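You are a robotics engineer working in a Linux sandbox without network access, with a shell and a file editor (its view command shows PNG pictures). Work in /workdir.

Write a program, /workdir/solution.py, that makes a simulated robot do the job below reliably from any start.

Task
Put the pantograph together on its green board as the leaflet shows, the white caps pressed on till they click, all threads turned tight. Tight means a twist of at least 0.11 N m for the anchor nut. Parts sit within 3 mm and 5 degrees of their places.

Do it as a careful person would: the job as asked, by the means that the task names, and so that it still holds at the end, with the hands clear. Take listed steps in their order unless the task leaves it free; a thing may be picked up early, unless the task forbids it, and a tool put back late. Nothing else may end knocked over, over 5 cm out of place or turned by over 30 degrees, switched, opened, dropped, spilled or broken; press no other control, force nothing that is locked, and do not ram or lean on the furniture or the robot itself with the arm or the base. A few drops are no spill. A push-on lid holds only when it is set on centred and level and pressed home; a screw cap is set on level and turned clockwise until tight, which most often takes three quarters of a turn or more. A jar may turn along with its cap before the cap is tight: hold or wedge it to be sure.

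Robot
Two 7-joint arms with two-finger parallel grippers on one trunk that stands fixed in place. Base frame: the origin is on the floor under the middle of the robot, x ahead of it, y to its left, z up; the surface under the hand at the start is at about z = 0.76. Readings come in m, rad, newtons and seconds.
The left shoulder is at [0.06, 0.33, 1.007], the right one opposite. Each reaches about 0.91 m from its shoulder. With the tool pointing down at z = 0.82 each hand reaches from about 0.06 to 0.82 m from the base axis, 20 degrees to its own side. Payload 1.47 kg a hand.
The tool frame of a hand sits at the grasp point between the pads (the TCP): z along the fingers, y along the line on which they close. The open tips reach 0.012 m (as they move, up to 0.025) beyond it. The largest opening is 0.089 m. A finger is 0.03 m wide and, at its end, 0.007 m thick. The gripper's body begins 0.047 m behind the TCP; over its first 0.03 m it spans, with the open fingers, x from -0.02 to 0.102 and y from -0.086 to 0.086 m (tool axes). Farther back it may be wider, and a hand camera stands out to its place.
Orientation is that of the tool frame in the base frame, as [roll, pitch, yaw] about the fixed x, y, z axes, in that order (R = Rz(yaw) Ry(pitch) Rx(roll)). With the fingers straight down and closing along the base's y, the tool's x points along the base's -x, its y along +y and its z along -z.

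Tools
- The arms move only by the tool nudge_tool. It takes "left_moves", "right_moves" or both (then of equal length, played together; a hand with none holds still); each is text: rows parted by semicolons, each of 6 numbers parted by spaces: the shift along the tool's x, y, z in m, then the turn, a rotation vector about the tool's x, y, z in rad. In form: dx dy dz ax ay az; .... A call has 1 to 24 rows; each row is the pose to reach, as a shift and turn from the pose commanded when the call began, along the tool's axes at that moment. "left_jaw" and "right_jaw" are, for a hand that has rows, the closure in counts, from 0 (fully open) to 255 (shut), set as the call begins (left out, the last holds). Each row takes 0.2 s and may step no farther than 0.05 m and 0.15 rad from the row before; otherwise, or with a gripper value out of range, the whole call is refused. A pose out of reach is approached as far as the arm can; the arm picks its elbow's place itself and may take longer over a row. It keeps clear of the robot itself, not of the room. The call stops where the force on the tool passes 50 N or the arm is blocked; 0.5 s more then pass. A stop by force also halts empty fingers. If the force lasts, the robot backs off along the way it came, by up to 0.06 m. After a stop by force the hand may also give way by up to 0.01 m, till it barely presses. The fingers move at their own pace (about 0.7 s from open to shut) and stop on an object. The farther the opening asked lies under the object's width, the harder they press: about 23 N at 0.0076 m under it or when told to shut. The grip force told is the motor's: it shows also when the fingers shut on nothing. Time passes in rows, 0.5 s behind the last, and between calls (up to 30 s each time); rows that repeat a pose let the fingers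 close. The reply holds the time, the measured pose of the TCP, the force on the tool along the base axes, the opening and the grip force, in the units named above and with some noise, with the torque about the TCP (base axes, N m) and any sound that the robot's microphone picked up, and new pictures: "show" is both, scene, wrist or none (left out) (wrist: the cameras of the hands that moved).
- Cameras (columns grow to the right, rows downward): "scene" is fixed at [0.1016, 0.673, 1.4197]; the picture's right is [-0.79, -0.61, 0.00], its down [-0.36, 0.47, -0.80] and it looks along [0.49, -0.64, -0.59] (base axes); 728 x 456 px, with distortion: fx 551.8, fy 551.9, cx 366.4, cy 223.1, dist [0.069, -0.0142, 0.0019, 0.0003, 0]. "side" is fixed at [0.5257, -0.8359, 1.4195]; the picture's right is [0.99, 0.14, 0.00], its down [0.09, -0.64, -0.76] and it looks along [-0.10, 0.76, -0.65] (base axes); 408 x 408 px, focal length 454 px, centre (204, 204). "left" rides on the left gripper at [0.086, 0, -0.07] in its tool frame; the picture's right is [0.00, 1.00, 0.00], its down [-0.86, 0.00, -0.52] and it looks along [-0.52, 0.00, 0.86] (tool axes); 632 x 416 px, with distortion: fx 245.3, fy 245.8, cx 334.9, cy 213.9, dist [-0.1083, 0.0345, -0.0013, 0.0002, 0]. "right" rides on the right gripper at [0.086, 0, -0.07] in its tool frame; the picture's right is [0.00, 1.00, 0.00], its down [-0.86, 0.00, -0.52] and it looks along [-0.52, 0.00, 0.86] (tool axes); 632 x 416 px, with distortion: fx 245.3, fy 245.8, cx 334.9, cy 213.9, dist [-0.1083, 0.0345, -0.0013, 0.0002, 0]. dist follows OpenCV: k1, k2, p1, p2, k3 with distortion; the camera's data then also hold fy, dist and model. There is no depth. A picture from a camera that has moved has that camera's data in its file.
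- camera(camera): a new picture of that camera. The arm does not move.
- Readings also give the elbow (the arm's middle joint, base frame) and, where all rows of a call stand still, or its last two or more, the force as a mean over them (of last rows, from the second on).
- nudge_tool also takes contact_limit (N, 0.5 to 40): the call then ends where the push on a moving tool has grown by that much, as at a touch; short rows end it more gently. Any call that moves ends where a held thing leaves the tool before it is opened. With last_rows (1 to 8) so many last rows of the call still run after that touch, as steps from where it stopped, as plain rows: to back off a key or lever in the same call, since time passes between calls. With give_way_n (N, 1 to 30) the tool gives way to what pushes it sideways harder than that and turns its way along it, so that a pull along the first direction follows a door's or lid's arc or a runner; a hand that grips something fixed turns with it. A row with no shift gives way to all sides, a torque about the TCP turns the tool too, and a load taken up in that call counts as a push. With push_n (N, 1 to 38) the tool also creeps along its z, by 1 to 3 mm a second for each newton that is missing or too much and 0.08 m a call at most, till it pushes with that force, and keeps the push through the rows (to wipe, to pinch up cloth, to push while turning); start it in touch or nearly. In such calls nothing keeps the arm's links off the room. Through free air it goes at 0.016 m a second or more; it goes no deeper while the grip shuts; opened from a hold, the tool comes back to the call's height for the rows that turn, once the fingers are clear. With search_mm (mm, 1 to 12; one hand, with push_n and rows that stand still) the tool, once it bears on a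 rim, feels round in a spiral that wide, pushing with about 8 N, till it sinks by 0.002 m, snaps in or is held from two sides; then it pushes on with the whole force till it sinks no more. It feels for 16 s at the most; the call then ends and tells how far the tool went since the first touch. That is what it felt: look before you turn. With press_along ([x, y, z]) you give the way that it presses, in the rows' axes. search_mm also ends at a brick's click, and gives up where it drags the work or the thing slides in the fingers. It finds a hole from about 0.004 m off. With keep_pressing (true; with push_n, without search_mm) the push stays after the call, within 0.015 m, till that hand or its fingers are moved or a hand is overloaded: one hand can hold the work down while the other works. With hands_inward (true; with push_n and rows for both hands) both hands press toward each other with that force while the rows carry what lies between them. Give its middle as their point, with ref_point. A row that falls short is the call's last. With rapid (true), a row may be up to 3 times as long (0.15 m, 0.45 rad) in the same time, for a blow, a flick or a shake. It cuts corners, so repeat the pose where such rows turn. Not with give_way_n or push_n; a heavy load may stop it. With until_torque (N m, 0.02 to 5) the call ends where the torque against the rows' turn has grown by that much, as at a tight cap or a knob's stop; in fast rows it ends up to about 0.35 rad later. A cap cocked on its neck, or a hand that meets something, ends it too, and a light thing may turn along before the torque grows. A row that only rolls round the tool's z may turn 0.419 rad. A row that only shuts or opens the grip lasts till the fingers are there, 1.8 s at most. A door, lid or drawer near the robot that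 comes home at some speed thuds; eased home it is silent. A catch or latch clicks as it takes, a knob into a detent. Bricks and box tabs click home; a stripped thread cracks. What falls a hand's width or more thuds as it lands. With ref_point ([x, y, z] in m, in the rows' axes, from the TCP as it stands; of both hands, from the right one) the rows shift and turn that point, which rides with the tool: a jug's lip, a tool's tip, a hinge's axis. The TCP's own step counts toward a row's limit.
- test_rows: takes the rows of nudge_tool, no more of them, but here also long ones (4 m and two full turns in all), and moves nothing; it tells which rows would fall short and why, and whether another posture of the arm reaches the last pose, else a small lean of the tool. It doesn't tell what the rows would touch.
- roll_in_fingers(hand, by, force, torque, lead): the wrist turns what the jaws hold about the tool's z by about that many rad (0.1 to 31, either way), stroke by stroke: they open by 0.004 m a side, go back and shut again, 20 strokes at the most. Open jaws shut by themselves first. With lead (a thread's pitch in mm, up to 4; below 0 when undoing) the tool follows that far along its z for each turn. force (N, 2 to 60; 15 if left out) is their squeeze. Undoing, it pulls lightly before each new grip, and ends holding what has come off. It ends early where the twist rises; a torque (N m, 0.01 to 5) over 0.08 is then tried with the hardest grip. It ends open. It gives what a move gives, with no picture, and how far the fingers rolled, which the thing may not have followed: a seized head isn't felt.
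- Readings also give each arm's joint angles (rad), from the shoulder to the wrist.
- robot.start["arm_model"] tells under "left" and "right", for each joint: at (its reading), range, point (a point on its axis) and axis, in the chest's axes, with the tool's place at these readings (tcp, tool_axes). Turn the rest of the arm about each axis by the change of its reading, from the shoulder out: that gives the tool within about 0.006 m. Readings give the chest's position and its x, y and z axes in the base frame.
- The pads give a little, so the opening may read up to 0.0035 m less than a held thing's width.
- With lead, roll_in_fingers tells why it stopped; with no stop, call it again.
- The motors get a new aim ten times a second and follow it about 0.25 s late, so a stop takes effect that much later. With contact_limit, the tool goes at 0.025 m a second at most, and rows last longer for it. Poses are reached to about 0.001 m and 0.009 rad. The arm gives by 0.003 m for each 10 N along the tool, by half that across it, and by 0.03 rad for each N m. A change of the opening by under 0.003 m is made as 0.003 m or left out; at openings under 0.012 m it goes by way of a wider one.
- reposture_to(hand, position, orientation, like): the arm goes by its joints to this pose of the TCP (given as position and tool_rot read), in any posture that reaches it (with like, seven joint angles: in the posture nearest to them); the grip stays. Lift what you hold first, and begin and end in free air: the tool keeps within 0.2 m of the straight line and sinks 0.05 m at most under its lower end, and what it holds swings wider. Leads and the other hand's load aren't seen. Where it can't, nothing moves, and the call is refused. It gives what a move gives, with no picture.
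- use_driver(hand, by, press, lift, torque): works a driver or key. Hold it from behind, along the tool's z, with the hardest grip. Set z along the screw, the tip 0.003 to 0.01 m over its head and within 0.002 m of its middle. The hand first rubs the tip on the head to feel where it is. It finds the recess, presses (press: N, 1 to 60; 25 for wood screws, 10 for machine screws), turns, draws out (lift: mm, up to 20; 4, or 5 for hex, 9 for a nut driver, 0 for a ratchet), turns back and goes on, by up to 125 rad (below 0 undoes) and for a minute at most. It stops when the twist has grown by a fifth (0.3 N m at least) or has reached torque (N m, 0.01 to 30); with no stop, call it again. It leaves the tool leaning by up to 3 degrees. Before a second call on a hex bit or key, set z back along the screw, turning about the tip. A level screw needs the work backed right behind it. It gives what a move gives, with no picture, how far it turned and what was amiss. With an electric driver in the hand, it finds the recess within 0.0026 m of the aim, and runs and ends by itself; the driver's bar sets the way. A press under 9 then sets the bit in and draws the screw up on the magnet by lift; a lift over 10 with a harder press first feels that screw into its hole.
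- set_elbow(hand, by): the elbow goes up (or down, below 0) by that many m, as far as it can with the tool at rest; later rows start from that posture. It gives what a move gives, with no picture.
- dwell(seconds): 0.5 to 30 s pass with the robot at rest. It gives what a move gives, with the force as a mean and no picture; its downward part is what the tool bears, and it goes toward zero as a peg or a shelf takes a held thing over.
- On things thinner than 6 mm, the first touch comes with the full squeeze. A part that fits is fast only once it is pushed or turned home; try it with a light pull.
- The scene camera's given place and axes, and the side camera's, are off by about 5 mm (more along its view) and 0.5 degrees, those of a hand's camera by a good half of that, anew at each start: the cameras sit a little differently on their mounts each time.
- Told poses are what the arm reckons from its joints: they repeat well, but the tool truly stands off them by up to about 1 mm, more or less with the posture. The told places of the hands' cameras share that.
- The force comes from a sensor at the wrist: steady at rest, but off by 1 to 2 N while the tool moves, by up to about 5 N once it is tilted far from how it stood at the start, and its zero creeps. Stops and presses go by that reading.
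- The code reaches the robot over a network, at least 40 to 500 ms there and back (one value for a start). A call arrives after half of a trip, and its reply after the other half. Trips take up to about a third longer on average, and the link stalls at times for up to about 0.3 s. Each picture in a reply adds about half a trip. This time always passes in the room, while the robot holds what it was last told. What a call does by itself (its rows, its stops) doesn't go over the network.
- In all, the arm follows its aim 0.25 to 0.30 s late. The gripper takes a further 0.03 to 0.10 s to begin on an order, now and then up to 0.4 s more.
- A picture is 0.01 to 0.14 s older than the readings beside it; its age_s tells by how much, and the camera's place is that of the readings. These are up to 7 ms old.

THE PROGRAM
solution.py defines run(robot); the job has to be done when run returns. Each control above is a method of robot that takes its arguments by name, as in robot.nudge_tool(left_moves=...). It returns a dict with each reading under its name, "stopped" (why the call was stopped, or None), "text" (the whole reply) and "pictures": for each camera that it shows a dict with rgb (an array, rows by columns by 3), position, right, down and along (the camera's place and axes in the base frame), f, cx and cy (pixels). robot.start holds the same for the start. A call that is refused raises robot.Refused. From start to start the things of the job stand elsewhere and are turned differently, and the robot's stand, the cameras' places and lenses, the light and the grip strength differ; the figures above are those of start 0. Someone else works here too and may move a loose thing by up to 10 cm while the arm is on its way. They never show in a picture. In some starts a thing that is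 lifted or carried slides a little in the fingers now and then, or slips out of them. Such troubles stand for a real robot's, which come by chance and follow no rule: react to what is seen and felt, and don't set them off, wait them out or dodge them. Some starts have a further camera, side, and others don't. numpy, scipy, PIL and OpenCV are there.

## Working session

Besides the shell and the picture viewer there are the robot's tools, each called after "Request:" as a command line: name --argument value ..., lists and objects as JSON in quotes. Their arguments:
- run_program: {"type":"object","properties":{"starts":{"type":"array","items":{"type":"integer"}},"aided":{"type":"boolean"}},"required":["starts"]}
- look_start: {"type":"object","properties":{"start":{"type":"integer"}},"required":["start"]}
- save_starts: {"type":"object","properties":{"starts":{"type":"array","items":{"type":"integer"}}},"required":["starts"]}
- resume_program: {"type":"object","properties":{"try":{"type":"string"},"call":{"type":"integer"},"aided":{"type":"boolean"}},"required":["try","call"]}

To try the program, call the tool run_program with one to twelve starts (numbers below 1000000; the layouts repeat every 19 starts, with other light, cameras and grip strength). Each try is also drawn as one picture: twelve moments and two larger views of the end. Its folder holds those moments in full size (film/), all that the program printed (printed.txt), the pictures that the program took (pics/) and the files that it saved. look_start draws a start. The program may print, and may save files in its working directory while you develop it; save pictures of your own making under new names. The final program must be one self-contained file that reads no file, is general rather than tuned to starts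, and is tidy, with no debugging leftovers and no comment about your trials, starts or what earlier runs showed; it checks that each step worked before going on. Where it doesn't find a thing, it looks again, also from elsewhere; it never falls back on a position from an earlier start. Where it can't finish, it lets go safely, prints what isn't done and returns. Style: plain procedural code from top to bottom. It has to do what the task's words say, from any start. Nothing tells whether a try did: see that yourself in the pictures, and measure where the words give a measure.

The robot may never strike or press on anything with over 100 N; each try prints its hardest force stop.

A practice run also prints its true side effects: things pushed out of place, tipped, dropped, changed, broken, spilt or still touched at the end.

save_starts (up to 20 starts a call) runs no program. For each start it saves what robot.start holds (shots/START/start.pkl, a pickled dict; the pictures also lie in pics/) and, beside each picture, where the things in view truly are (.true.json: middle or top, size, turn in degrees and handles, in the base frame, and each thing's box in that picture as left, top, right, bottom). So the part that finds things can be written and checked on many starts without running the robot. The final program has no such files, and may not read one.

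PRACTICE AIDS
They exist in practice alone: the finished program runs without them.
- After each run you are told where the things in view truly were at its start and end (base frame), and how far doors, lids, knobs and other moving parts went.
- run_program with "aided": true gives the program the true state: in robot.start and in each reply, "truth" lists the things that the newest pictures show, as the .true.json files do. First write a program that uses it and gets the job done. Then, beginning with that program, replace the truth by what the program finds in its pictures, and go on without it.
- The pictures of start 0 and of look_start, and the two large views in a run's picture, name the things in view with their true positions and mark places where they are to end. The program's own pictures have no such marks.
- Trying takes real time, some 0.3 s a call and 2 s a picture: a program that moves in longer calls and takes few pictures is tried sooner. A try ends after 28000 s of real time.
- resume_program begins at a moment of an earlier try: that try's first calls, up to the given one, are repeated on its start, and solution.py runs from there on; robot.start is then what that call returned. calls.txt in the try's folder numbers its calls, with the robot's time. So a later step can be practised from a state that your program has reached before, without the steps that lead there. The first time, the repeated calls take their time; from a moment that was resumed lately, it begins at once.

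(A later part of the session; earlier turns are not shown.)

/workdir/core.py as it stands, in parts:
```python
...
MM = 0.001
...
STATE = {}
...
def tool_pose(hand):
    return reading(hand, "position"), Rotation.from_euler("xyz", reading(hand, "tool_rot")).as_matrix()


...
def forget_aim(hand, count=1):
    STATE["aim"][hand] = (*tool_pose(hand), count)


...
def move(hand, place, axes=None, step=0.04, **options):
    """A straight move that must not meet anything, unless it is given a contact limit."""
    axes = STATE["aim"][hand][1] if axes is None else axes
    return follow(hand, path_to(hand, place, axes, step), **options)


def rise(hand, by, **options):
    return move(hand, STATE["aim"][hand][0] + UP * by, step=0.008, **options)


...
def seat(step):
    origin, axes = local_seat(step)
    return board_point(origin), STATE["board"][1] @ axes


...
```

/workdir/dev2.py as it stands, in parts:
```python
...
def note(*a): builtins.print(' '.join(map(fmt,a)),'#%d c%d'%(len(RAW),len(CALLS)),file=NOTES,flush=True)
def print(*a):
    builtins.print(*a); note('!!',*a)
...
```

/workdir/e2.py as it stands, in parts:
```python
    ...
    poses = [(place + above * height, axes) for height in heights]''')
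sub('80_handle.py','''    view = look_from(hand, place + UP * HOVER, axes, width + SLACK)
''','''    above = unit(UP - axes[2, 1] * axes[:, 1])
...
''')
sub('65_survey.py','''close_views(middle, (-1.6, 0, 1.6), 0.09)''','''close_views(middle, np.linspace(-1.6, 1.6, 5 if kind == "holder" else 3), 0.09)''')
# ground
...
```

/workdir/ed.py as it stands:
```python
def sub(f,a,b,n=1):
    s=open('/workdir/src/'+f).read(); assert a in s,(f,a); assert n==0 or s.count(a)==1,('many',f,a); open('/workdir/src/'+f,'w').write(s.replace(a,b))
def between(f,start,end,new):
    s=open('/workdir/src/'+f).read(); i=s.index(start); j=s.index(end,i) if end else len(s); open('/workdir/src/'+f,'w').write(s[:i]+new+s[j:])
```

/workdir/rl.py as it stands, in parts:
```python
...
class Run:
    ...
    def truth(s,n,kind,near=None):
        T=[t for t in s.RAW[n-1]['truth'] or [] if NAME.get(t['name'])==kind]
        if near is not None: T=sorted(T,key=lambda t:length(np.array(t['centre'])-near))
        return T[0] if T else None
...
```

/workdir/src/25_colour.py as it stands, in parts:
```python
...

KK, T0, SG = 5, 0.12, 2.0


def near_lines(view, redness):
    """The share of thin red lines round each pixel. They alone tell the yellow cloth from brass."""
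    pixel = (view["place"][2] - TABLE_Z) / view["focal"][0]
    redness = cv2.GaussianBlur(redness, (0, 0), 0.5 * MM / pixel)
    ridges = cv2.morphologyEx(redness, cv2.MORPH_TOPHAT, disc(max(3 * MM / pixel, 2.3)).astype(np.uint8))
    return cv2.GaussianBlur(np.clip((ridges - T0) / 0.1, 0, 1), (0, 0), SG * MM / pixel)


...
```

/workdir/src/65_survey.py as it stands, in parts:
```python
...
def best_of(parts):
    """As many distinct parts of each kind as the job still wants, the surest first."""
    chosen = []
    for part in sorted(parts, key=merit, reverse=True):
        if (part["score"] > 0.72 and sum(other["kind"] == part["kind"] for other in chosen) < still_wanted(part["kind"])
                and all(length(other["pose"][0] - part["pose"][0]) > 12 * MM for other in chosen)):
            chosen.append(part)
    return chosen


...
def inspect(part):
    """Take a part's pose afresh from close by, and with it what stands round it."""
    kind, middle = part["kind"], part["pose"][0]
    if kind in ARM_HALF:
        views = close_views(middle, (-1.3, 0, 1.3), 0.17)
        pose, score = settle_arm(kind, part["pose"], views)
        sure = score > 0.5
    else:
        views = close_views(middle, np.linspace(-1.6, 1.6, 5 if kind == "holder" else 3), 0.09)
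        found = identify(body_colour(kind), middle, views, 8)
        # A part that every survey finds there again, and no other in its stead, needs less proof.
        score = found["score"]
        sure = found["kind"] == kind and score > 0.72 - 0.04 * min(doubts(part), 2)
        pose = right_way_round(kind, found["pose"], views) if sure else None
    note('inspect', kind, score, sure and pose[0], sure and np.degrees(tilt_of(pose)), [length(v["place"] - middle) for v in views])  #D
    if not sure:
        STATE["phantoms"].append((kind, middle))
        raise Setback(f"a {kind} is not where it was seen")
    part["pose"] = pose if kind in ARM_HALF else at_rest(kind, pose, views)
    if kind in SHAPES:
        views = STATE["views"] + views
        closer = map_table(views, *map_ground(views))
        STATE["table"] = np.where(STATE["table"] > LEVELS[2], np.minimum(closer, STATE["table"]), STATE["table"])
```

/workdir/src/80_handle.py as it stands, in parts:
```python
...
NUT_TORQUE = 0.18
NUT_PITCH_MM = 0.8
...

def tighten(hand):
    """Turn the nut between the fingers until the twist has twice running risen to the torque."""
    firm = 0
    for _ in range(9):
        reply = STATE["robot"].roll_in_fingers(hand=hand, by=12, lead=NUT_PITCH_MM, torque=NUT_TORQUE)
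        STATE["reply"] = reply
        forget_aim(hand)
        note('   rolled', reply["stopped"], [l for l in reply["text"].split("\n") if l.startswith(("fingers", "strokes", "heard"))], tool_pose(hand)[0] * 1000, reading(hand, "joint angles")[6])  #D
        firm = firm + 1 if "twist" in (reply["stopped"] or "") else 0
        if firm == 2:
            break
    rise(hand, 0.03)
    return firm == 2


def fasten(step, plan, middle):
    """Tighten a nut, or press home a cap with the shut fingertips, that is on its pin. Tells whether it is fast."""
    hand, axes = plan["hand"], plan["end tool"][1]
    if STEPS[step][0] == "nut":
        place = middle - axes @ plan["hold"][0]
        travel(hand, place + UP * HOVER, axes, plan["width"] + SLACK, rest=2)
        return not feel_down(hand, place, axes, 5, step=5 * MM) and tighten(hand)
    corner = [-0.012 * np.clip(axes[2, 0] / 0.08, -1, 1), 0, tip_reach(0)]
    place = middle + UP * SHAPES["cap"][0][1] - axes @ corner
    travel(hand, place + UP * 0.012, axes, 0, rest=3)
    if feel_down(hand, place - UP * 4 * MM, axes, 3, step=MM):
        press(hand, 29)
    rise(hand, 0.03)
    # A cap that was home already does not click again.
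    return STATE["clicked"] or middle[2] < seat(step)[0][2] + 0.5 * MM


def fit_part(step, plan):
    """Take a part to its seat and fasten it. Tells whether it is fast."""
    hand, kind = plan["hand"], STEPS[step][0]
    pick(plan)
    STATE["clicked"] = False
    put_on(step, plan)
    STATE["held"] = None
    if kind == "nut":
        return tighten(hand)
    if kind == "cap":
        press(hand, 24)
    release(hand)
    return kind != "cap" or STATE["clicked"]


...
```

```bash
cd /workdir; cat > e.py <<'E'
from ed import *
sub('25_colour.py','KK, T0, SG = 5, 0.12, 2.0\n\n\n','')
sub('25_colour.py','KK *','5 *')
sub('25_colour.py','(ridges - T0)','(ridges - 0.12)')
sub('25_colour.py','SG * MM','2 * MM')
sub('65_survey.py','part["score"] > 0.72 and sum','part["score"] > 0.62 and sum')
sub('65_survey.py','score > 0.72 - 0.04','score > 0.68 - 0.04')
E
python3 e.py; python3 build.py dev2.py tmp_stop.py; for s in 91 92 93 94 96 97; do sed -n '/PLAN nut/,/check nut/p' runs/042_start$s/notes.txt | grep "gripped\|touch\|eased\|rolled\|check" | sed -E 's/ #.*//; s/\[fingers rolled: ([0-9.]+) strokes: ([0-9]+)\]/\1 \2/; s/^ +//' | cut -c1-90 | tr '\n' '|'; echo; done; cat > t7.py <<'E'
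from rl import *
R=Run(42,94)
for c in R.CALLS[275:281]+R.CALLS[292:296]:
    print(c[0],c[2]['stopped'],c[2]['right_position'],np.round(np.array(c[2]['right_tool_rot']),3),c[2]['right_wrist_force'],c[2]['right_grip_width'],c[2].get('heard'),c[2]['right_joint angles'])
print(R.CALLS[277][2]['text'][:1500])
print([R.truth(n,'nut') for n in (162,163)])
E
python3 t7.py
```

```text
gripped nut [-0.6 0.0 0.2] 0.56 21.20 28.4|touch [-0.3 -0.6 8.7] [-0.3 -0.2 -0.2]|eased 2.49 [1.3 3.3 1.1]|eased 2.49 [0.2 0.2 3.0]|rolled None 12.008 5 [430.6 201.9 817.5] 2.35|rolled None 12.008 5 [430.7 201.9 815.7] 1.87|rolled None 12.008 5 [431.0 201.1 814.2] 1.36|rolled the twist at the wrist rose to the torque asked for 1.082 3 [430.3 201.5 814.4] -0.|rolled the twist at the wrist rose to the torque asked for 0.017 2 [430.3 201.6 814.5] 0.0|check nut [[-0.4 -0.2 0.2] [-0.4 -0.2 0.2]] 2.12 0.60 0.75|
gripped nut [2.2 -0.0 0.8] 0.60 20.40 27.6|touch [0.2 -0.0 11.0] [-0.1 -0.1 0.4]|eased 2.93 [-1.8 0.7 4.8]|eased 2.93 [-1.0 0.3 5.5]|rolled None 12.008 5 [524.8 192.3 820.3] -2.30|rolled None 12.008 5 [523.8 191.9 820.5] -1.77|rolled None 12.008 7 [523.1 193.1 820.3] 1.66|rolled the twist at the wrist rose to the torque asked for 1.518 3 [523.6 192.7 819.8] 0.8|rolled the twist at the wrist rose to the torque asked for 0.017 2 [523.6 192.7 819.9] 0.7|check nut [[0.0 0.4 -0.0] [0.0 0.4 -0.0]] 2.84 0.67 0.88|
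gripped nut [-1.0 0.0 -0.0] 0.61 21.70 27.8|touch [-0.8 -0.3 9.3] [0.0 -0.2 0.3]|eased 1.58 [-1.1 -0.2 0.5]|eased 1.58 [0.0 0.0 2.9]|rolled None 12.008 5 [435.5 102.4 815.9] 2.50|rolled None 12.008 5 [434.5 101.9 813.9] 1.96|rolled None 12.008 5 [434.5 102.2 812.2] 1.45|rolled the twist at the wrist rose to the torque asked for 1.082 3 [434.2 102.2 811.7] 2.8|rolled the twist at the wrist rose to the torque asked for 0.017 2 [434.3 102.1 811.7] 0.0|check nut [[-0.4 0.0 0.3] [-0.4 0.0 0.3]] 1.70 0.62 0.83|
gripped nut [-0.7 0.0 0.0] 0.67 20.30 20.5|touch [0.2 0.3 9.2] [-0.3 -0.2 0.3]|eased 2.90 [-0.1 -0.2 0.2]|eased 2.00 [-0.3 -0.4 3.1]|eased 2.00 [-0.3 -0.1 3.2]|rolled None 12.008 6 [713.9 -170.3 821.9] 0.23|rolled None 12.008 5 [713.7 -169.0 822.1] 2.62|rolled the grip shut on nothing 0.716 1 [714.2 -169.5 823.9] -0.32|rolled the grip shut on nothing 0.0 0 [714.3 -169.5 824.0] -0.32|rolled the jaws are shut, and hold nothing 0.0 0 [714.3 -169.4 824.0] -0.32|rolled the jaws are shut, and hold nothing 0.0 0 [714.3 -169.4 824.0] -0.32|rolled the jaws are shut, and hold nothing 0.0 0 [714.3 -169.4 824.0] -0.32|rolled the jaws are shut, and hold nothing 0.0 0 [714.3 -169.4 824.0] -0.32|rolled the jaws are shut, and hold nothing 0.0 0 [714.3 -169.4 824.0] -0.32|check nut [[0.6 -0.3 2.1] [0.6 -0.3 2.1]] 3.35 0.58 0.91|
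gripped nut [0.6 -0.0 0.9] 0.70 21.60 27.0|touch [0.1 0.1 8.9] [0.4 -0.3 0.0]|eased 1.92 [0.3 0.7 4.2]|eased 1.82 [0.8 0.1 3.4]|rolled None 12.008 5 [503.8 52.5 818.9] 2.36|rolled None 12.008 5 [504.3 52.8 818.4] 1.87|rolled None 12.008 5 [505.0 52.9 817.4] 1.37|rolled the twist at the wrist rose to the torque asked for 1.1 3 [505.4 53.0 817.2] 2.89|rolled the twist at the wrist rose to the torque asked for 0.017 2 [505.3 53.0 817.5] 0.01|check nut [[-0.2 0.3 0.8] [-0.2 0.3 0.8]] 2.43 0.66 0.79|
gripped nut [-0.86 0.0 0.756] 0.66 21.70 28.1|touch [-0.4 0.5 3.5] [0.2 0.2 0.2]|eased 1.49 [0.0 0.4 3.4]|rolled None 12.008 5 [415.1 100.1 817.6] 2.57|rolled None 12.008 5 [414.3 100.3 817.4] 1.98|rolled None 12.008 5 [415.5 97.7 817.1] 1.47|rolled the twist at the wrist rose to the torque asked for 1.78 4 [414.6 98.1 816.6] 0.40|rolled the twist at the wrist rose to the torque asked for 0.017 2 [414.6 98.1 816.6] 0.41|check nut [[-0.3 0.2 -0.4] [-0.3 0.2 -0.4]] 3.64 0.61 0.78|
nudge_tool None [0.7141, -0.1701, 0.823] [-3.14 -0.   -0.52] [-0.2, -0.1, 3.7] 0.0203 None [0.302, 0.867, -0.101, 1.178, 0.086, 1.1, 0.721]
nudge_tool None [0.7141, -0.1701, 0.823] [-3.14 -0.   -0.52] [-0.2, 0.2, 3.8] 0.0203 None [0.302, 0.869, -0.101, 1.178, 0.086, 1.1, 0.721]
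roll_in_fingers None [0.7139, -0.1703, 0.8219] [ 3.14 -0.01  0.04] [0.1, 0.3, 1.2] 0.0317 None [0.22, 0.859, 0.037, 1.196, -0.037, 1.08, 0.225]
roll_in_fingers None [0.7137, -0.169, 0.8221] [-3.13 -0.   -2.54] [0.1, 0.0, 1.3] 0.0317 None [0.501, 0.908, -0.421, 1.176, 0.353, 1.124, 2.618]
roll_in_fingers the grip shut on nothing [0.7142, -0.1695, 0.8239] [ 3.14 -0.01  0.62] [0.3, 0.3, 2.0] 0.0 None [0.143, 0.86, 0.154, 1.196, -0.129, 1.084, -0.321]
roll_in_fingers the grip shut on nothing [0.7143, -0.1695, 0.824] [ 3.14 -0.01  0.62] [0.0, 0.0, 1.5] 0.0 None [0.143, 0.86, 0.154, 1.196, -0.129, 1.084, -0.321]
roll_in_fingers None [0.7136, -0.1698, 0.8197] [-3.14  0.    0.04] [0.0, 0.3, 1.2] 0.0328 None [0.204, 0.871, 0.056, 1.182, -0.045, 1.093, 0.225]
roll_in_fingers the twist at the wrist rose to the torque asked for [0.7136, -0.17, 0.8198] [-3.14  0.   -0.52] [-0.2, 0.4, 1.0] 0.0317 None [0.267, 0.867, -0.045, 1.187, 0.042, 1.086, 0.733]
roll_in_fingers the twist at the wrist rose to the torque asked for [0.7133, -0.1698, 0.8198] [-3.14  0.   -0.58] [0.0, 0.4, 1.1] 0.0317 None [0.276, 0.866, -0.058, 1.189, 0.052, 1.087, 0.791]
nudge_tool None [0.7137, -0.1697, 0.8494] [-3.14  0.   -0.58] [0.1, 0.6, 0.8] 0.0317 None [0.276, 0.834, -0.058, 1.157, 0.051, 1.15, 0.792]
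time_s: 1042.7
left_position: [0.32, 0.4499, 1.0002]
left_tool_rot: [3.14, 0.002, 0.433]
left_wrist_force: [-0.6, 0.6, 0.5]
left_mean force: [-0.59, 0.6, 0.58]
left_ft_torque: [-0.09, -0.08, 0.01]
left_grip_width: 0.04
left_gripper_force: 0.0
left_joint angles: [-0.136, -0.688, -0.234, 2.522, -0.152, 1.299, 0.155]
left_elbow: [-0.0871, 0.3221, 1.2661]
right_position: [0.7139, -0.1703, 0.8219]
right_tool_rot: [3.138, -0.009, 0.035]
right_wrist_force: [0.1, 0.3, 1.2]
right_mean force: [0.04, 0.16, 1.08]
right_ft_torque: [-0.07, 0.03, -0.05]
right_grip_width: 0.0317
right_gripper_force: 0.0
right_joint angles: [0.22, 0.859, 0.037, 1.196, -0.037, 1.08, 0.225]
right_elbow: [0.3089, -0.2732, 1.1589]
chest position: [-0.0001, 0.0001, 1.0072]
chest axes: [[1.0, 0.0, 0.0], [0.0, 1.0, 0.0], [0.0, 0.0, 1.0]]
fingers rolled: 12.008
strokes: 6
[{'name': 'anchor nut', 'centre': [0.714, -0.17, 0.81], 'size': [0.022, 0.022, 0.012], 'yaw': 171.0, 'tilt': 0, 'foot_top_z': [0.804, 0.816]}, {'name': 'anchor nut', 'centre': [0.714, -0.169, 0.794], 'size': [0.022, 0.022, 0.012], 'yaw': -179.0, 'tilt': 0, 'foot_top_z': [0.788, 0.8]}]
```

```bash
cd /workdir; cat > e.py <<'E'
from ed import *
between('80_handle.py','def tighten(hand):','def fasten(','''def tighten(plan):
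    """Turn the nut between the fingers until the twist has twice running risen to the torque."""
    hand, firm = plan["hand"], 0
    place = np.r_[tool_pose(hand)[0][:2], seat("nut")[0][2] + plan["hold"][0][2] + 1.5 * MM]
    for _ in range(9):
        STATE["reply"] = STATE["robot"].roll_in_fingers(hand=hand, by=12, lead=NUT_PITCH_MM, torque=NUT_TORQUE)
        forget_aim(hand)
        stopped = STATE["reply"]["stopped"] or ""
        note('   rolled', stopped or None, [l for l in STATE["reply"]["text"].split("\\n") if l.startswith(("fingers", "strokes", "heard"))], (tool_pose(hand)[0] - place) * 1000)  #D
        firm = firm + 1 if "twist" in stopped else 0
        if firm == 2 or "nothing" in stopped:
            break
        # The hand drifts and lags behind the sinking nut, so it is brought back while the fingers are open.
        move(hand, place, step=2 * MM, rest=2, contact_limit=5)
    rise(hand, 0.03)
    return firm == 2


''')
sub('80_handle.py','and tighten(hand)','and tighten(plan)')
sub('80_handle.py','return tighten(hand)','return tighten(plan)')
E
python3 e.py; python3 build.py dev2.py tmp_stop.py; python3 unused.py; python3 -c "import core"
```

```text
unused run
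  no doc run
1965 lines; longest [(118, 1589), (118, 1872), (119, 525), (119, 1134), (119, 1160), (120, 295), (120, 1305), (120, 1320)]
{'clicked', 'phantoms', 'tare', 'surveys', 'held', 'done', 'robot', 'setbacks', 'loose', 'shunned', 'working', 'arm', 'reply', 'board', 'tint', 'table', 'mount', 'aim', 'views', 'home', 'cleats'}
```

Request:
run_program --starts '[95,94,99,100,101,102,103,104]' --aided true

```text
start 95: the program ran to its end; ended at 1590 s after 459 calls; force stops 0; side effects: none; picture: runs/043_start95/film.png
truly, at the start (base frame, m): setting board middle [0.588, -0.025, 0.778], turned -91.0 degrees; pivot foot middle [0.654, -0.432, 0.778], turned 52.0 degrees; pivot foot middle [0.555, -0.394, 0.782], turned -88.0 degrees; pivot foot middle [0.563, -0.325, 0.782], turned 91.0 degrees; tracer foot middle [0.695, -0.282, 0.782], turned 74.0 degrees; long arm middle [0.579, 0.363, 0.776], turned -2.0 degrees; long arm middle [0.577, 0.313, 0.776], turned -2.0 degrees; short arm middle [0.576, 0.263, 0.776], turned -2.0 degrees; short arm middle [0.575, 0.213, 0.776], turned -2.0 degrees; lead holder middle [0.624, -0.274, 0.773], turned 8.0 degrees; ring weight middle [0.596, -0.377, 0.771], turned 175.0 degrees; pivot cap middle [0.592, -0.213, 0.77], turned 93.0 degrees; pivot cap middle [0.448, -0.304, 0.772], turned 22.0 degrees; pivot cap middle [0.535, -0.261, 0.772], turned 90.0 degrees; pivot cap middle [0.484, -0.347, 0.772], turned 88.0 degrees; anchor nut middle [0.54, -0.209, 0.77], turned -1.0 degrees
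truly, at the end (base frame, m): setting board middle [0.588, -0.026, 0.778], turned -91.0 degrees; pivot foot middle [0.593, 0.039, 0.783], turned 151.0 degrees; pivot foot middle [0.59, -0.091, 0.783], turned -52.0 degrees; pivot foot middle [0.672, -0.028, 0.783], turned -122.0 degrees; tracer foot middle [0.511, -0.024, 0.783], turned 96.0 degrees; long arm middle [0.591, -0.09, 0.788], turned 37.0 degrees; long arm middle [0.593, 0.039, 0.783], turned -40.0 degrees; short arm middle [0.552, 0.007, 0.788], turned 38.0 degrees; short arm middle [0.551, -0.058, 0.783], turned -40.0 degrees; lead holder middle [0.509, -0.154, 0.798], turned -90.0 degrees; ring weight middle [0.51, -0.154, 0.813], turned -160.0 degrees; pivot cap middle [0.511, -0.024, 0.798], turned -151.0 degrees; pivot cap middle [0.672, -0.028, 0.798], turned 81.0 degrees; pivot cap middle [0.593, 0.039, 0.798], turned 109.0 degrees; pivot cap middle [0.59, -0.091, 0.798], turned 50.0 degrees; anchor nut middle [0.515, 0.106, 0.792], turned -25.0 degrees
The pantograph is put together.
cpu 120 wall 938 sim 1589.6 pictures 224 calls 459

start 94: the program ran to its end; ended at 1409 s after 363 calls; force stops 0; side effects: none; picture: runs/043_start94/film.png
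truly, at the start (base frame, m): setting board middle [0.648, -0.033, 0.778], turned 85.0 degrees; pivot foot middle [0.714, -0.401, 0.782], turned -154.0 degrees; pivot foot middle [0.528, -0.416, 0.782], turned 129.0 degrees; pivot foot middle [0.611, -0.361, 0.782], turned 56.0 degrees; tracer foot middle [0.667, -0.369, 0.782], turned 107.0 degrees; long arm middle [0.632, 0.356, 0.776], turned -1.0 degrees; long arm middle [0.631, 0.306, 0.776], turned -1.0 degrees; short arm middle [0.631, 0.256, 0.776], turned -1.0 degrees; short arm middle [0.63, 0.206, 0.776], turned -1.0 degrees; lead holder middle [0.718, -0.325, 0.773], turned 176.0 degrees; ring weight middle [0.497, -0.317, 0.771], turned -80.0 degrees; pivot cap middle [0.603, -0.267, 0.772], turned -179.0 degrees; pivot cap middle [0.628, -0.321, 0.772], turned 22.0 degrees; pivot cap middle [0.506, -0.24, 0.772], turned 139.0 degrees; pivot cap middle [0.737, -0.231, 0.772], turned 125.0 degrees; anchor nut middle [0.477, -0.392, 0.766], turned -176.0 degrees
truly, at the end (base frame, m): setting board middle [0.648, -0.034, 0.778], turned 85.0 degrees; pivot foot middle [0.565, -0.026, 0.783], turned -120.0 degrees; pivot foot middle [0.639, -0.098, 0.783], turned 154.0 degrees; pivot foot middle [0.651, 0.031, 0.783], turned 82.0 degrees; tracer foot middle [0.725, -0.04, 0.783], turned -95.0 degrees; long arm middle [0.651, 0.031, 0.788], turned 34.0 degrees; long arm middle [0.639, -0.098, 0.783], turned -44.0 degrees; short arm middle [0.682, -0.068, 0.788], turned -146.0 degrees; short arm middle [0.688, -0.004, 0.783], turned -44.0 degrees; lead holder middle [0.737, 0.089, 0.798], turned 41.0 degrees; ring weight middle [0.737, 0.089, 0.813], turned -8.0 degrees; pivot cap middle [0.639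, -0.098, 0.798], turned -164.0 degrees; pivot cap middle [0.725, -0.04, 0.798], turned 61.0 degrees; pivot cap middle [0.651, 0.031, 0.798], turned 161.0 degrees; pivot cap middle [0.565, -0.026, 0.798], turned 88.0 degrees; anchor nut middle [0.713, -0.17, 0.792], turned -114.0 degrees
The pantograph is put together.
cpu 131 wall 825 sim 1408.4 pictures 198 calls 363

start 99: the program ran to its end; ended at 1338 s after 331 calls; force stops 0; side effects: none; picture: runs/043_start99/film.png
truly, at the start (base frame, m): setting board middle [0.654, 0.027, 0.778], turned -89.0 degrees; pivot foot middle [0.768, -0.268, 0.782], turned -100.0 degrees; pivot foot middle [0.528, -0.266, 0.778], turned 120.0 degrees; pivot foot middle [0.611, -0.173, 0.782], turned -141.0 degrees; tracer foot middle [0.753, -0.314, 0.782], turned 104.0 degrees; long arm middle [0.651, 0.394, 0.776], turned 0.0 degrees; long arm middle [0.651, 0.344, 0.776], turned 0.0 degrees; short arm middle [0.651, 0.294, 0.776], turned 0.0 degrees; short arm middle [0.651, 0.244, 0.776], turned 0.0 degrees; lead holder middle [0.566, -0.329, 0.773], turned 34.0 degrees; ring weight middle [0.801, -0.208, 0.771], turned 61.0 degrees; pivot cap middle [0.631, -0.363, 0.772], turned 1.0 degrees; pivot cap middle [0.558, -0.182, 0.772], turned 162.0 degrees; pivot cap middle [0.645, -0.217, 0.772], turned -96.0 degrees; pivot cap middle [0.709, -0.189, 0.772], turned -137.0 degrees; anchor nut middle [0.694, -0.251, 0.772], turned -100.0 degrees
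truly, at the end (base frame, m): setting board middle [0.654, 0.028, 0.778], turned -89.0 degrees; pivot foot middle [0.656, 0.092, 0.783], turned -78.0 degrees; pivot foot middle [0.737, 0.029, 0.783], turned -161.0 degrees; pivot foot middle [0.658, -0.038, 0.783], turned -123.0 degrees; tracer foot middle [0.577, 0.026, 0.783], turned 137.0 degrees; long arm middle [0.658, -0.038, 0.788], turned 41.0 degrees; long arm middle [0.655, 0.092, 0.783], turned -38.0 degrees; short arm middle [0.616, 0.059, 0.788], turned 40.0 degrees; short arm middle [0.618, -0.006, 0.783], turned -38.0 degrees; lead holder middle [0.581, -0.104, 0.798], turned 34.0 degrees; ring weight middle [0.581, -0.104, 0.813], turned 90.0 degrees; pivot cap middle [0.737, 0.029, 0.798], turned 9.0 degrees; pivot cap middle [0.658, -0.038, 0.798], turned 176.0 degrees; pivot cap middle [0.656, 0.092, 0.798], turned -74.0 degrees; pivot cap middle [0.577, 0.026, 0.798], turned -126.0 degrees; anchor nut middle [0.574, 0.156, 0.792], turned -69.0 degrees
The pantograph is put together.
cpu 101 wall 772 sim 1337.6 pictures 189 calls 331

start 100: the program ran to its end; ended at 1588 s after 417 calls; force stops 0; side effects: none; picture: runs/043_start100/film.png
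truly, at the start (base frame, m): setting board middle [0.676, -0.02, 0.778], turned -91.0 degrees; pivot foot middle [0.683, -0.245, 0.782], turned 121.0 degrees; pivot foot middle [0.694, -0.394, 0.782], turned -47.0 degrees; pivot foot middle [0.835, -0.292, 0.771], turned -90.0 degrees; tracer foot middle [0.552, -0.416, 0.782], turned 57.0 degrees; long arm middle [0.665, 0.35, 0.776], turned 5.0 degrees; long arm middle [0.669, 0.3, 0.776], turned 5.0 degrees; short arm middle [0.673, 0.251, 0.776], turned 5.0 degrees; short arm middle [0.677, 0.201, 0.776], turned 5.0 degrees; lead holder middle [0.77, -0.343, 0.773], turned -105.0 degrees; ring weight middle [0.673, -0.335, 0.771], turned -14.0 degrees; pivot cap middle [0.82, -0.21, 0.766], turned -119.0 degrees; pivot cap middle [0.619, -0.352, 0.772], turned 97.0 degrees; pivot cap middle [0.787, -0.39, 0.772], turned -147.0 degrees; pivot cap middle [0.558, -0.359, 0.772], turned -102.0 degrees; anchor nut middle [0.581, -0.287, 0.772], turned -175.0 degrees
truly, at the end (base frame, m): setting board middle [0.676, -0.02, 0.778], turned -90.0 degrees; pivot foot middle [0.759, -0.02, 0.783], turned -153.0 degrees; pivot foot middle [0.679, 0.045, 0.783], turned -16.0 degrees; pivot foot middle [0.678, -0.085, 0.783], turned -37.0 degrees; tracer foot middle [0.598, -0.02, 0.783], turned 104.0 degrees; long arm middle [0.678, -0.084, 0.788], turned -142.0 degrees; long arm middle [0.679, 0.045, 0.783], turned -39.0 degrees; short arm middle [0.638, -0.052, 0.783], turned -40.0 degrees; short arm middle [0.639, 0.012, 0.788], turned 38.0 degrees; lead holder middle [0.598, -0.149, 0.798], turned -94.0 degrees; ring weight middle [0.598, -0.148, 0.813], turned -2.0 degrees; pivot cap middle [0.759, -0.02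, 0.798], turned -106.0 degrees; pivot cap middle [0.678, -0.085, 0.798], turned 171.0 degrees; pivot cap middle [0.598, -0.02, 0.798], turned -117.0 degrees; pivot cap middle [0.679, 0.045, 0.798], turned -47.0 degrees; anchor nut middle [0.599, 0.11, 0.792], turned -82.0 degrees
foot left: a part slipped out of the right hand
The pantograph is put together.
cpu 214 wall 1012 sim 1588.1 pictures 235 calls 417

start 101: the program ran to its end; ended at 1258 s after 323 calls; force stops 0; side effects: none; picture: runs/043_start101/film.png
truly, at the start (base frame, m): setting board middle [0.534, 0.022, 0.778], turned -94.0 degrees; pivot foot middle [0.566, -0.225, 0.782], turned -91.0 degrees; pivot foot middle [0.445, -0.207, 0.782], turned 34.0 degrees; pivot foot middle [0.622, -0.366, 0.782], turned -74.0 degrees; tracer foot middle [0.466, -0.323, 0.782], turned -130.0 degrees; long arm middle [0.511, 0.405, 0.776], turned 0.0 degrees; long arm middle [0.51, 0.355, 0.776], turned 0.0 degrees; short arm middle [0.51, 0.305, 0.776], turned 0.0 degrees; short arm middle [0.51, 0.255, 0.776], turned 0.0 degrees; lead holder middle [0.584, -0.342, 0.773], turned -24.0 degrees; ring weight middle [0.396, -0.315, 0.771], turned 80.0 degrees; pivot cap middle [0.526, -0.252, 0.772], turned 113.0 degrees; pivot cap middle [0.392, -0.237, 0.772], turned 55.0 degrees; pivot cap middle [0.671, -0.253, 0.766], turned 169.0 degrees; pivot cap middle [0.565, -0.175, 0.772], turned 28.0 degrees; anchor nut middle [0.494, -0.207, 0.772], turned -172.0 degrees
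truly, at the end (base frame, m): setting board middle [0.534, 0.021, 0.778], turned -94.0 degrees; pivot foot middle [0.542, 0.086, 0.783], turned -57.0 degrees; pivot foot middle [0.617, 0.016, 0.783], turned 180.0 degrees; pivot foot middle [0.533, -0.044, 0.783], turned -42.0 degrees; tracer foot middle [0.458, 0.027, 0.783], turned -80.0 degrees; long arm middle [0.533, -0.044, 0.788], turned 35.0 degrees; long arm middle [0.543, 0.086, 0.783], turned -43.0 degrees; short arm middle [0.501, 0.056, 0.788], turned 35.0 degrees; short arm middle [0.496, -0.009, 0.783], turned -43.0 degrees; lead holder middle [0.449, -0.103, 0.798], turned 58.0 degrees; ring weight middle [0.45, -0.103, 0.813], turned 106.0 degrees; pivot cap middle [0.617, 0.016, 0.798], turned 162.0 degrees; pivot cap middle [0.533, -0.044, 0.798], turned 60.0 degrees; pivot cap middle [0.458, 0.027, 0.798], turned -150.0 degrees; pivot cap middle [0.542, 0.086, 0.798], turned 22.0 degrees; anchor nut middle [0.467, 0.156, 0.792], turned -141.0 degrees
The pantograph is put together.
cpu 89 wall 731 sim 1258.3 pictures 186 calls 323

start 102: the program ran to its end; ended at 1422 s after 358 calls; force stops 0; side effects: none; picture: runs/043_start102/film.png
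truly, at the start (base frame, m): setting board middle [0.575, -0.07, 0.778], turned -92.0 degrees; pivot foot middle [0.442, -0.366, 0.782], turned 56.0 degrees; pivot foot middle [0.53, -0.439, 0.782], turned -178.0 degrees; pivot foot middle [0.489, -0.41, 0.782], turned -178.0 degrees; tracer foot middle [0.639, -0.483, 0.778], turned -79.0 degrees; long arm middle [0.575, 0.285, 0.776], turned 0.0 degrees; long arm middle [0.575, 0.235, 0.776], turned 0.0 degrees; short arm middle [0.575, 0.185, 0.776], turned 0.0 degrees; short arm middle [0.575, 0.135, 0.776], turned 0.0 degrees; lead holder middle [0.59, -0.306, 0.773], turned 27.0 degrees; ring weight middle [0.54, -0.35, 0.771], turned 107.0 degrees; pivot cap middle [0.55, -0.306, 0.772], turned -108.0 degrees; pivot cap middle [0.722, -0.345, 0.766], turned -56.0 degrees; pivot cap middle [0.689, -0.478, 0.769], turned 67.0 degrees; pivot cap middle [0.629, -0.279, 0.772], turned 32.0 degrees; anchor nut middle [0.663, -0.373, 0.772], turned 59.0 degrees
truly, at the end (base frame, m): setting board middle [0.575, -0.07, 0.778], turned -92.0 degrees; pivot foot middle [0.581, -0.006, 0.783], turned 87.0 degrees; pivot foot middle [0.576, -0.136, 0.783], turned -155.0 degrees; pivot foot middle [0.658, -0.073, 0.783], turned 159.0 degrees; tracer foot middle [0.499, -0.068, 0.783], turned -27.0 degrees; long arm middle [0.581, -0.005, 0.783], turned -41.0 degrees; long arm middle [0.576, -0.135, 0.788], turned 37.0 degrees; short arm middle [0.537, -0.101, 0.783], turned -42.0 degrees; short arm middle [0.539, -0.036, 0.788], turned 37.0 degrees; lead holder middle [0.493, -0.197, 0.798], turned -136.0 degrees; ring weight middle [0.494, -0.197, 0.813], turned 127.0 degrees; pivot cap middle [0.581, -0.006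, 0.798], turned -35.0 degrees; pivot cap middle [0.576, -0.136, 0.798], turned -46.0 degrees; pivot cap middle [0.499, -0.068, 0.798], turned -165.0 degrees; pivot cap middle [0.658, -0.073, 0.798], turned 72.0 degrees; anchor nut middle [0.503, 0.063, 0.792], turned 34.0 degrees
The pantograph is put together.
cpu 95 wall 787 sim 1422.1 pictures 201 calls 358

start 103: the program ran to its end; ended at 1559 s after 392 calls; force stops 0; side effects: none; picture: runs/043_start103/film.png
truly, at the start (base frame, m): setting board middle [0.529, -0.083, 0.778], turned -89.0 degrees; pivot foot middle [0.625, -0.328, 0.782], turned -15.0 degrees; pivot foot middle [0.404, -0.366, 0.782], turned 94.0 degrees; pivot foot middle [0.672, -0.286, 0.778], turned 113.0 degrees; tracer foot middle [0.566, -0.46, 0.782], turned -136.0 degrees; long arm middle [0.519, 0.286, 0.776], turned -1.0 degrees; long arm middle [0.519, 0.236, 0.776], turned -1.0 degrees; short arm middle [0.518, 0.186, 0.776], turned -1.0 degrees; short arm middle [0.517, 0.136, 0.776], turned -1.0 degrees; lead holder middle [0.475, -0.393, 0.773], turned 151.0 degrees; ring weight middle [0.619, -0.423, 0.771], turned -34.0 degrees; pivot cap middle [0.404, -0.404, 0.772], turned -128.0 degrees; pivot cap middle [0.48, -0.427, 0.772], turned -74.0 degrees; pivot cap middle [0.411, -0.312, 0.772], turned -10.0 degrees; pivot cap middle [0.645, -0.364, 0.772], turned 95.0 degrees; anchor nut middle [0.383, -0.258, 0.766], turned -68.0 degrees
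truly, at the end (base frame, m): setting board middle [0.529, -0.085, 0.778], turned -89.0 degrees; pivot foot middle [0.611, -0.083, 0.783], turned 176.0 degrees; pivot foot middle [0.533, -0.15, 0.783], turned 147.0 degrees; pivot foot middle [0.53, -0.02, 0.783], turned 111.0 degrees; tracer foot middle [0.452, -0.087, 0.783], turned -87.0 degrees; long arm middle [0.533, -0.149, 0.788], turned 40.0 degrees; long arm middle [0.53, -0.019, 0.783], turned -38.0 degrees; short arm middle [0.491, -0.053, 0.788], turned 40.0 degrees; short arm middle [0.493, -0.118, 0.783], turned -38.0 degrees; lead holder middle [0.454, -0.216, 0.798], turned 176.0 degrees; ring weight middle [0.455, -0.215, 0.813], turned -8.0 degrees; pivot cap middle [0.452, -0.087, 0.798], turned -86.0 degrees; pivot cap middle [0.533, -0.15, 0.798], turned -6.0 degrees; pivot cap middle [0.53, -0.02, 0.798], turned 12.0 degrees; pivot cap middle [0.611, -0.083, 0.798], turned 147.0 degrees; anchor nut middle [0.449, 0.043, 0.792], turned 21.0 degrees
cap top: a cap is not where it was seen
holder: something is in the way beside a holder
The pantograph is put together.
cpu 205 wall 945 sim 1559.4 pictures 237 calls 392

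start 104: the program ran to its end; ended at 1484 s after 374 calls; force stops 0; side effects: none; picture: runs/043_start104/film.png
truly, at the start (base frame, m): setting board middle [0.48, 0.067, 0.778], turned -88.0 degrees; pivot foot middle [0.33, -0.246, 0.779], turned 146.0 degrees; pivot foot middle [0.579, -0.123, 0.782], turned -177.0 degrees; pivot foot middle [0.387, -0.138, 0.782], turned 54.0 degrees; tracer foot middle [0.437, -0.137, 0.782], turned -72.0 degrees; long arm middle [0.468, 0.434, 0.776], turned 4.0 degrees; long arm middle [0.472, 0.384, 0.776], turned 4.0 degrees; short arm middle [0.475, 0.335, 0.776], turned 4.0 degrees; short arm middle [0.479, 0.285, 0.776], turned 4.0 degrees; lead holder middle [0.482, -0.271, 0.773], turned -84.0 degrees; ring weight middle [0.33, -0.19, 0.769], turned 53.0 degrees; pivot cap middle [0.505, -0.331, 0.769], turned -5.0 degrees; pivot cap middle [0.417, -0.26, 0.772], turned 25.0 degrees; pivot cap middle [0.343, -0.138, 0.772], turned -18.0 degrees; pivot cap middle [0.377, -0.292, 0.772], turned -151.0 degrees; anchor nut middle [0.438, -0.184, 0.772], turned 42.0 degrees
truly, at the end (base frame, m): setting board middle [0.479, 0.066, 0.778], turned -88.0 degrees; pivot foot middle [0.48, 0.132, 0.783], turned -178.0 degrees; pivot foot middle [0.485, 0.002, 0.783], turned -131.0 degrees; pivot foot middle [0.562, 0.069, 0.783], turned -171.0 degrees; tracer foot middle [0.402, 0.063, 0.783], turned -68.0 degrees; long arm middle [0.485, 0.002, 0.788], turned 41.0 degrees; long arm middle [0.48, 0.132, 0.783], turned -37.0 degrees; short arm middle [0.441, 0.098, 0.788], turned 41.0 degrees; short arm middle [0.444, 0.033, 0.783], turned -37.0 degrees; lead holder middle [0.407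, -0.066, 0.798], turned 148.0 degrees; ring weight middle [0.407, -0.065, 0.813], turned 134.0 degrees; pivot cap middle [0.402, 0.063, 0.798], turned 53.0 degrees; pivot cap middle [0.485, 0.002, 0.798], turned 115.0 degrees; pivot cap middle [0.48, 0.132, 0.798], turned -9.0 degrees; pivot cap middle [0.562, 0.069, 0.798], turned -107.0 degrees; anchor nut middle [0.398, 0.194, 0.792], turned 77.0 degrees
The pantograph is put together.
cpu 182 wall 902 sim 1484.0 pictures 206 calls 374
```

```bash
cd /workdir; python3 st.py 43 | cut -c1-300; for s in 94 95 99 100; do sed -n '/PLAN nut/,/check nut/p' runs/043_start$s/notes.txt | grep "rolled\|check" | sed -E 's/ #.*//; s/\[fingers rolled: ([0-9.]+) strokes: ([0-9]+)\]/\1 \2/; s/^ +//; s/the twist at the wrist rose to the torque asked for/T/' | cut -c1-90 | tr '\n' '|'; echo; done; grep -B7 -A1 "!! [a-z]*[ :]" runs/043_start103/notes.txt | grep -v "cpu\|blobs\|  arm \|board" | cut -c1-200 | head -20; sed -n '/check cap tracer/,$p' runs/043_start95/notes.txt | grep "SET\|PLAN\|inspect\|check" | cut -c1-170
```

```text
100 !a part slipped out of the ri! fle:0(0.8 0.6 -4.5 e0.34 c0.00) fle:1 fto:1 SD SD fri:1 ftr:1 a1:1 a2:2 SD a3:1 a4:1 p24+ cle:1 p24+ cto:1 p24- cri:1 p29+ cri:1 p24+ ctr:2 r r r R R nut:1 SD hol:1 rin:1
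101 fle:1 fto:1 fri:1 ftr:2 a1:1 a2:1 a3:1 a4:1 p24+ cle:1 p24+ cto:1 p24+ cri:1 p24+ ctr:2 r r r R R nut:1 hol:1 rin:1
102 fle:1 fto:1 fri:1 SD ftr:1 a1:1 a2:1 a3:1 a4:1 p24+ cle:1 p24+ cto:1 p24+ cri:1 SD p24- ctr:5(0.7 -0.3 1.5 e0.78 c0.83) p29+ ctr:5 r r r R R nut:1 hol:1 rin:1
103 SD fle:1 fto:1 fri:1 ftr:1 a1:1 a2:1 a3:1 a4:1 p24+ cle:1 !a cap is not where it was se! p24+ cto:1 p24+ cri:1 p24+ ctr:1 r r r R R nut:1 SD !something is in the way besi! SD hol:1 rin:1
104 SD fle:1 fto:1 fri:1 ftr:1 a1:1 a2:1 a3:1 a4:1 p24+ cle:1 p24+ cto:1 p24+ cri:1 SD p24+ ctr:1 r r r R R nut:1 SD hol:1(-0.6 0.1 -1.3 e0.71 c0.91) SD rin:1(0.3 0.4 -1.4 e0.67 c0.87)
94 fle:1 fto:1 fri:1 ftr:1 a1:1 a2:1 a3:1 a4:3 p24+ cle:2 p24+ cto:1 p24+ cri:1 p24+ ctr:1 r r r R R nut:5 SD hol:1 rin:1
95 SD fle:2 fto:1 fri:1 ftr:1 a1:1 a2:1 a3:1 a4:1 p24+ cle:5 p24+ cto:2 p24- cri:2(-0.2 -0.2 1.3 e0.70 c0.83) p29+ cri:2 SD p24+ ctr:7 SD r r r R R nut:10 hol:1 rin:1
99 fle:1 SD fto:1 fri:1 ftr:1 a1:1 a2:1 a3:1 a4:1 p24+ cle:1 p24+ cto:1 p24+ cri:1 p24+ ctr:1 r r r R R nut:1 hol:1 rin:1
rolled None 12.008 5 [0.2 0.5 2.0]|rolled None 12.008 5 [0.2 0.6 -0.1]|rolled None 12.008 6 [-0.2 -0.1 -0.6]|rolled T 1.484 3 [-0.1 0.4 -0.6]|rolled T 0.017 2 [-0.2 0.0 -0.8]|check nut [[0.6 -0.2 0.5] [0.6 -0.2 0.5]] 3.09 0.60 0.91|
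rolled None 12.008 5 [-1.7 0.6 3.7]|rolled None 12.008 5 [-1.8 0.6 -1.8]|rolled None 12.008 5 [-1.2 -0.1 -0.4]|rolled T 1.117 3 [-1.4 1.0 -0.9]|rolled T 0.017 2 [0.0 0.0 0.3]|check nut [[-0.0 0.5 0.5] [-0.0 0.5 0.5]] 0.24 0.56 0.91|
rolled None 12.008 5 [0.1 -0.3 1.0]|rolled None 12.008 5 [-0.7 -2.0 -1.3]|rolled None 12.008 5 [-0.8 -1.3 -0.8]|rolled T 1.745 3 [-0.3 -1.3 -0.3]|rolled T 0.017 2 [0.1 0.5 -0.1]|check nut [[0.1 0.4 -0.2] [0.1 0.4 -0.2]] 3.21 0.67 0.90|
rolled None 12.008 5 [-1.0 -0.5 3.0]|rolled None 12.008 5 [-2.7 -1.1 -1.0]|rolled None 12.008 5 [-1.6 -2.6 -2.4]|rolled T 1.484 3 [-0.8 -0.7 0.2]|rolled T 0.017 2 [0.0 -0.5 0.1]|check nut [[-0.2 0.3 0.2] [-0.2 0.3 0.2]] 1.64 0.61 0.89|
   in hand [0.1 0.0 0.1] [0.1 5.6 -0.1] 0.82 #124 c204
   touch [0.1 0.0 1.1] [-0.1 -0.2 1.3] #124 c205
   pressed 24 [0.0 -0.2 -1.5] 1 #124 c206
check cap left [[0.3 -0.5 0.3] [0.3 -0.5 0.3]] 1.72 0.79 0.86 #127 c211
inspect cap 0.26 False False [0.13 0.13 0.13] #130 c214
!! cap top: a cap is not where it was seen #130 c214
--
check nut [[-0.0 0.1 0.6] [-0.0 0.1 0.6]] 3.24 0.63 0.79 #186 c309
  ends holder [469.56 -475.57] #191 c314
inspect holder 1.03 [0.482 -0.397 0.773] 90.10 [0.13 0.13 0.13 0.13 0.13] #191 c314
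   level -0.47 #191 c314
SET DOWN holder right 3.38 [0.0 0.0 19.4] 0.00 [0.456 -0.152 0.779] 90.00 0.00 #191 c314
hover holder [0.2 0.0 0.2] 0.66 #192 c315
!! holder: something is in the way beside a holder #192 c316
--
   in hand [-0.1 0.0 -0.1] [-0.1 -17.5 0.2] 0.68 #233 c383
   in hand [-0.3 0.0 -0.3] [0.2 17.3 -0.2] 0.57 #234 c384
   touch [0.3 0.5 -1.4] [0.2 0.0 0.8] #234 c385
check ring [[0.3 0.5 -0.5] [0.3 0.5 -0.5]] 1.32 0.64 0.82 #237 c390
!! The pantograph is put together. #237 c392
check cap tracer [[-0.1 0.2 -0.2] [-0.1 0.2 -0.2]] 1.56 0.73 0.81 #178 c334
inspect nut 0.73 [0.541 -0.207 0.77] 90.51 [0.13 0.13 0.13] #181 c338
SET DOWN nut left 2.26 [-9.5 0.0 22.9] -40.10 [0.512 -0.096 0.782] 14.90 8.26 #181 c338
inspect nut 0.92 [0.511 -0.098 0.781] 0.86 [0.11 0.11 0.11] #186 c355
PLAN nut left 0.10 [0.0 0.0 19.4] 0.00 -30.00 0.00 1161.30 #186 c355
check nut [[-0.0 0.5 0.5] [-0.0 0.5 0.5]] 0.24 0.56 0.91 #202 c416
inspect holder 1.01 [0.618 -0.277 0.773] 89.81 [0.13 0.13 0.13 0.13 0.13] #207 c425
PLAN holder right 2.58 [-9.5 0.0 21.9] -35.00 -60.00 4.41 1478.20 #207 c425
check holder [[-0.1 -0.1 -0.1] [-0.1 -0.1 -0.1]] 0.66 0.60 0.91 #214 c441
inspect ring 0.91 [0.597 -0.378 0.771] 2.43 [0.13 0.13 0.13] #217 c445
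PLAN ring right 0.21 [0.0 0.0 20.3] 0.00 15.00 0.00 1544.90 #217 c445
check ring [[1.1 -0.3 -0.4] [1.1 -0.3 -0.4]] 1.29 0.59 0.84 #224 c457
```

```bash
cd /workdir && ls && wc -l src/* && cat build.py && ls runs 2>/dev/null | tail -5
```

```text
ba.py
ba1.py
ba2.py
ba_cam.pkl
ba_tool.pkl
bias.py
brass.npy
build.py
calls.py
col.pkl
core.py
cp.py
dev.py
dev2.py
ds.py
e.py
e1.py
e2.py
ed.py
geo.py
held.py
hold.pkl
hold2.py
hold3.py
hold4.py
hold5.pkl
hold5.py
holdp.pkl
k1.pkl
k2.pkl
kin.py
lay
leaf.py
lib0.py
mem.py
miss.py
mk.py
nt.sh
ny.py
ny0.pkl
ny1.pkl
ny2.py
ny3.py
ny4.py
ny5.py
nz0.pkl
nz1.pkl
o1.txt
o2.txt
off.py
old_40_setup.py
out.txt
pics
pr.sh
rl.py
runs
sheet.py
shots
show.py
sim.py
solution.py
src
src_029
src_031
src_040
st.py
start0
t.py
t2.py
t3.py
t4.py
t5.py
t6.py
t7.py
tmp_stop.py
unused.py
v
vw.py
why.py
x.py
x2.py
x3.py
x4.py
  147 src/00_head.py
  183 src/10_arm.py
  144 src/20_camera.py
   54 src/25_colour.py
  132 src/30_board.py
  119 src/50_parts.py
  228 src/55_find.py
  220 src/60_relief.py
  203 src/65_survey.py
  236 src/70_plan.py
  237 src/80_handle.py
   83 src/90_run.py
 1986 total
import glob,sys,re
s=''.join(open(f).read() for f in sorted(glob.glob('/workdir/src/*.py')))
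open('/workdir/core.py','w').write(s)
if sys.argv[1:]==['final']:
    s=''.join(l for l in s.splitlines(True) if not l.rstrip().endswith('#D'))
else:
    for f in sys.argv[1:]: s+='\n\n'+open(f).read()
open('/workdir/solution.py','w').write(s.rstrip()+'\n')
043_start103
043_start104
043_start94
043_start95
043_start99
```

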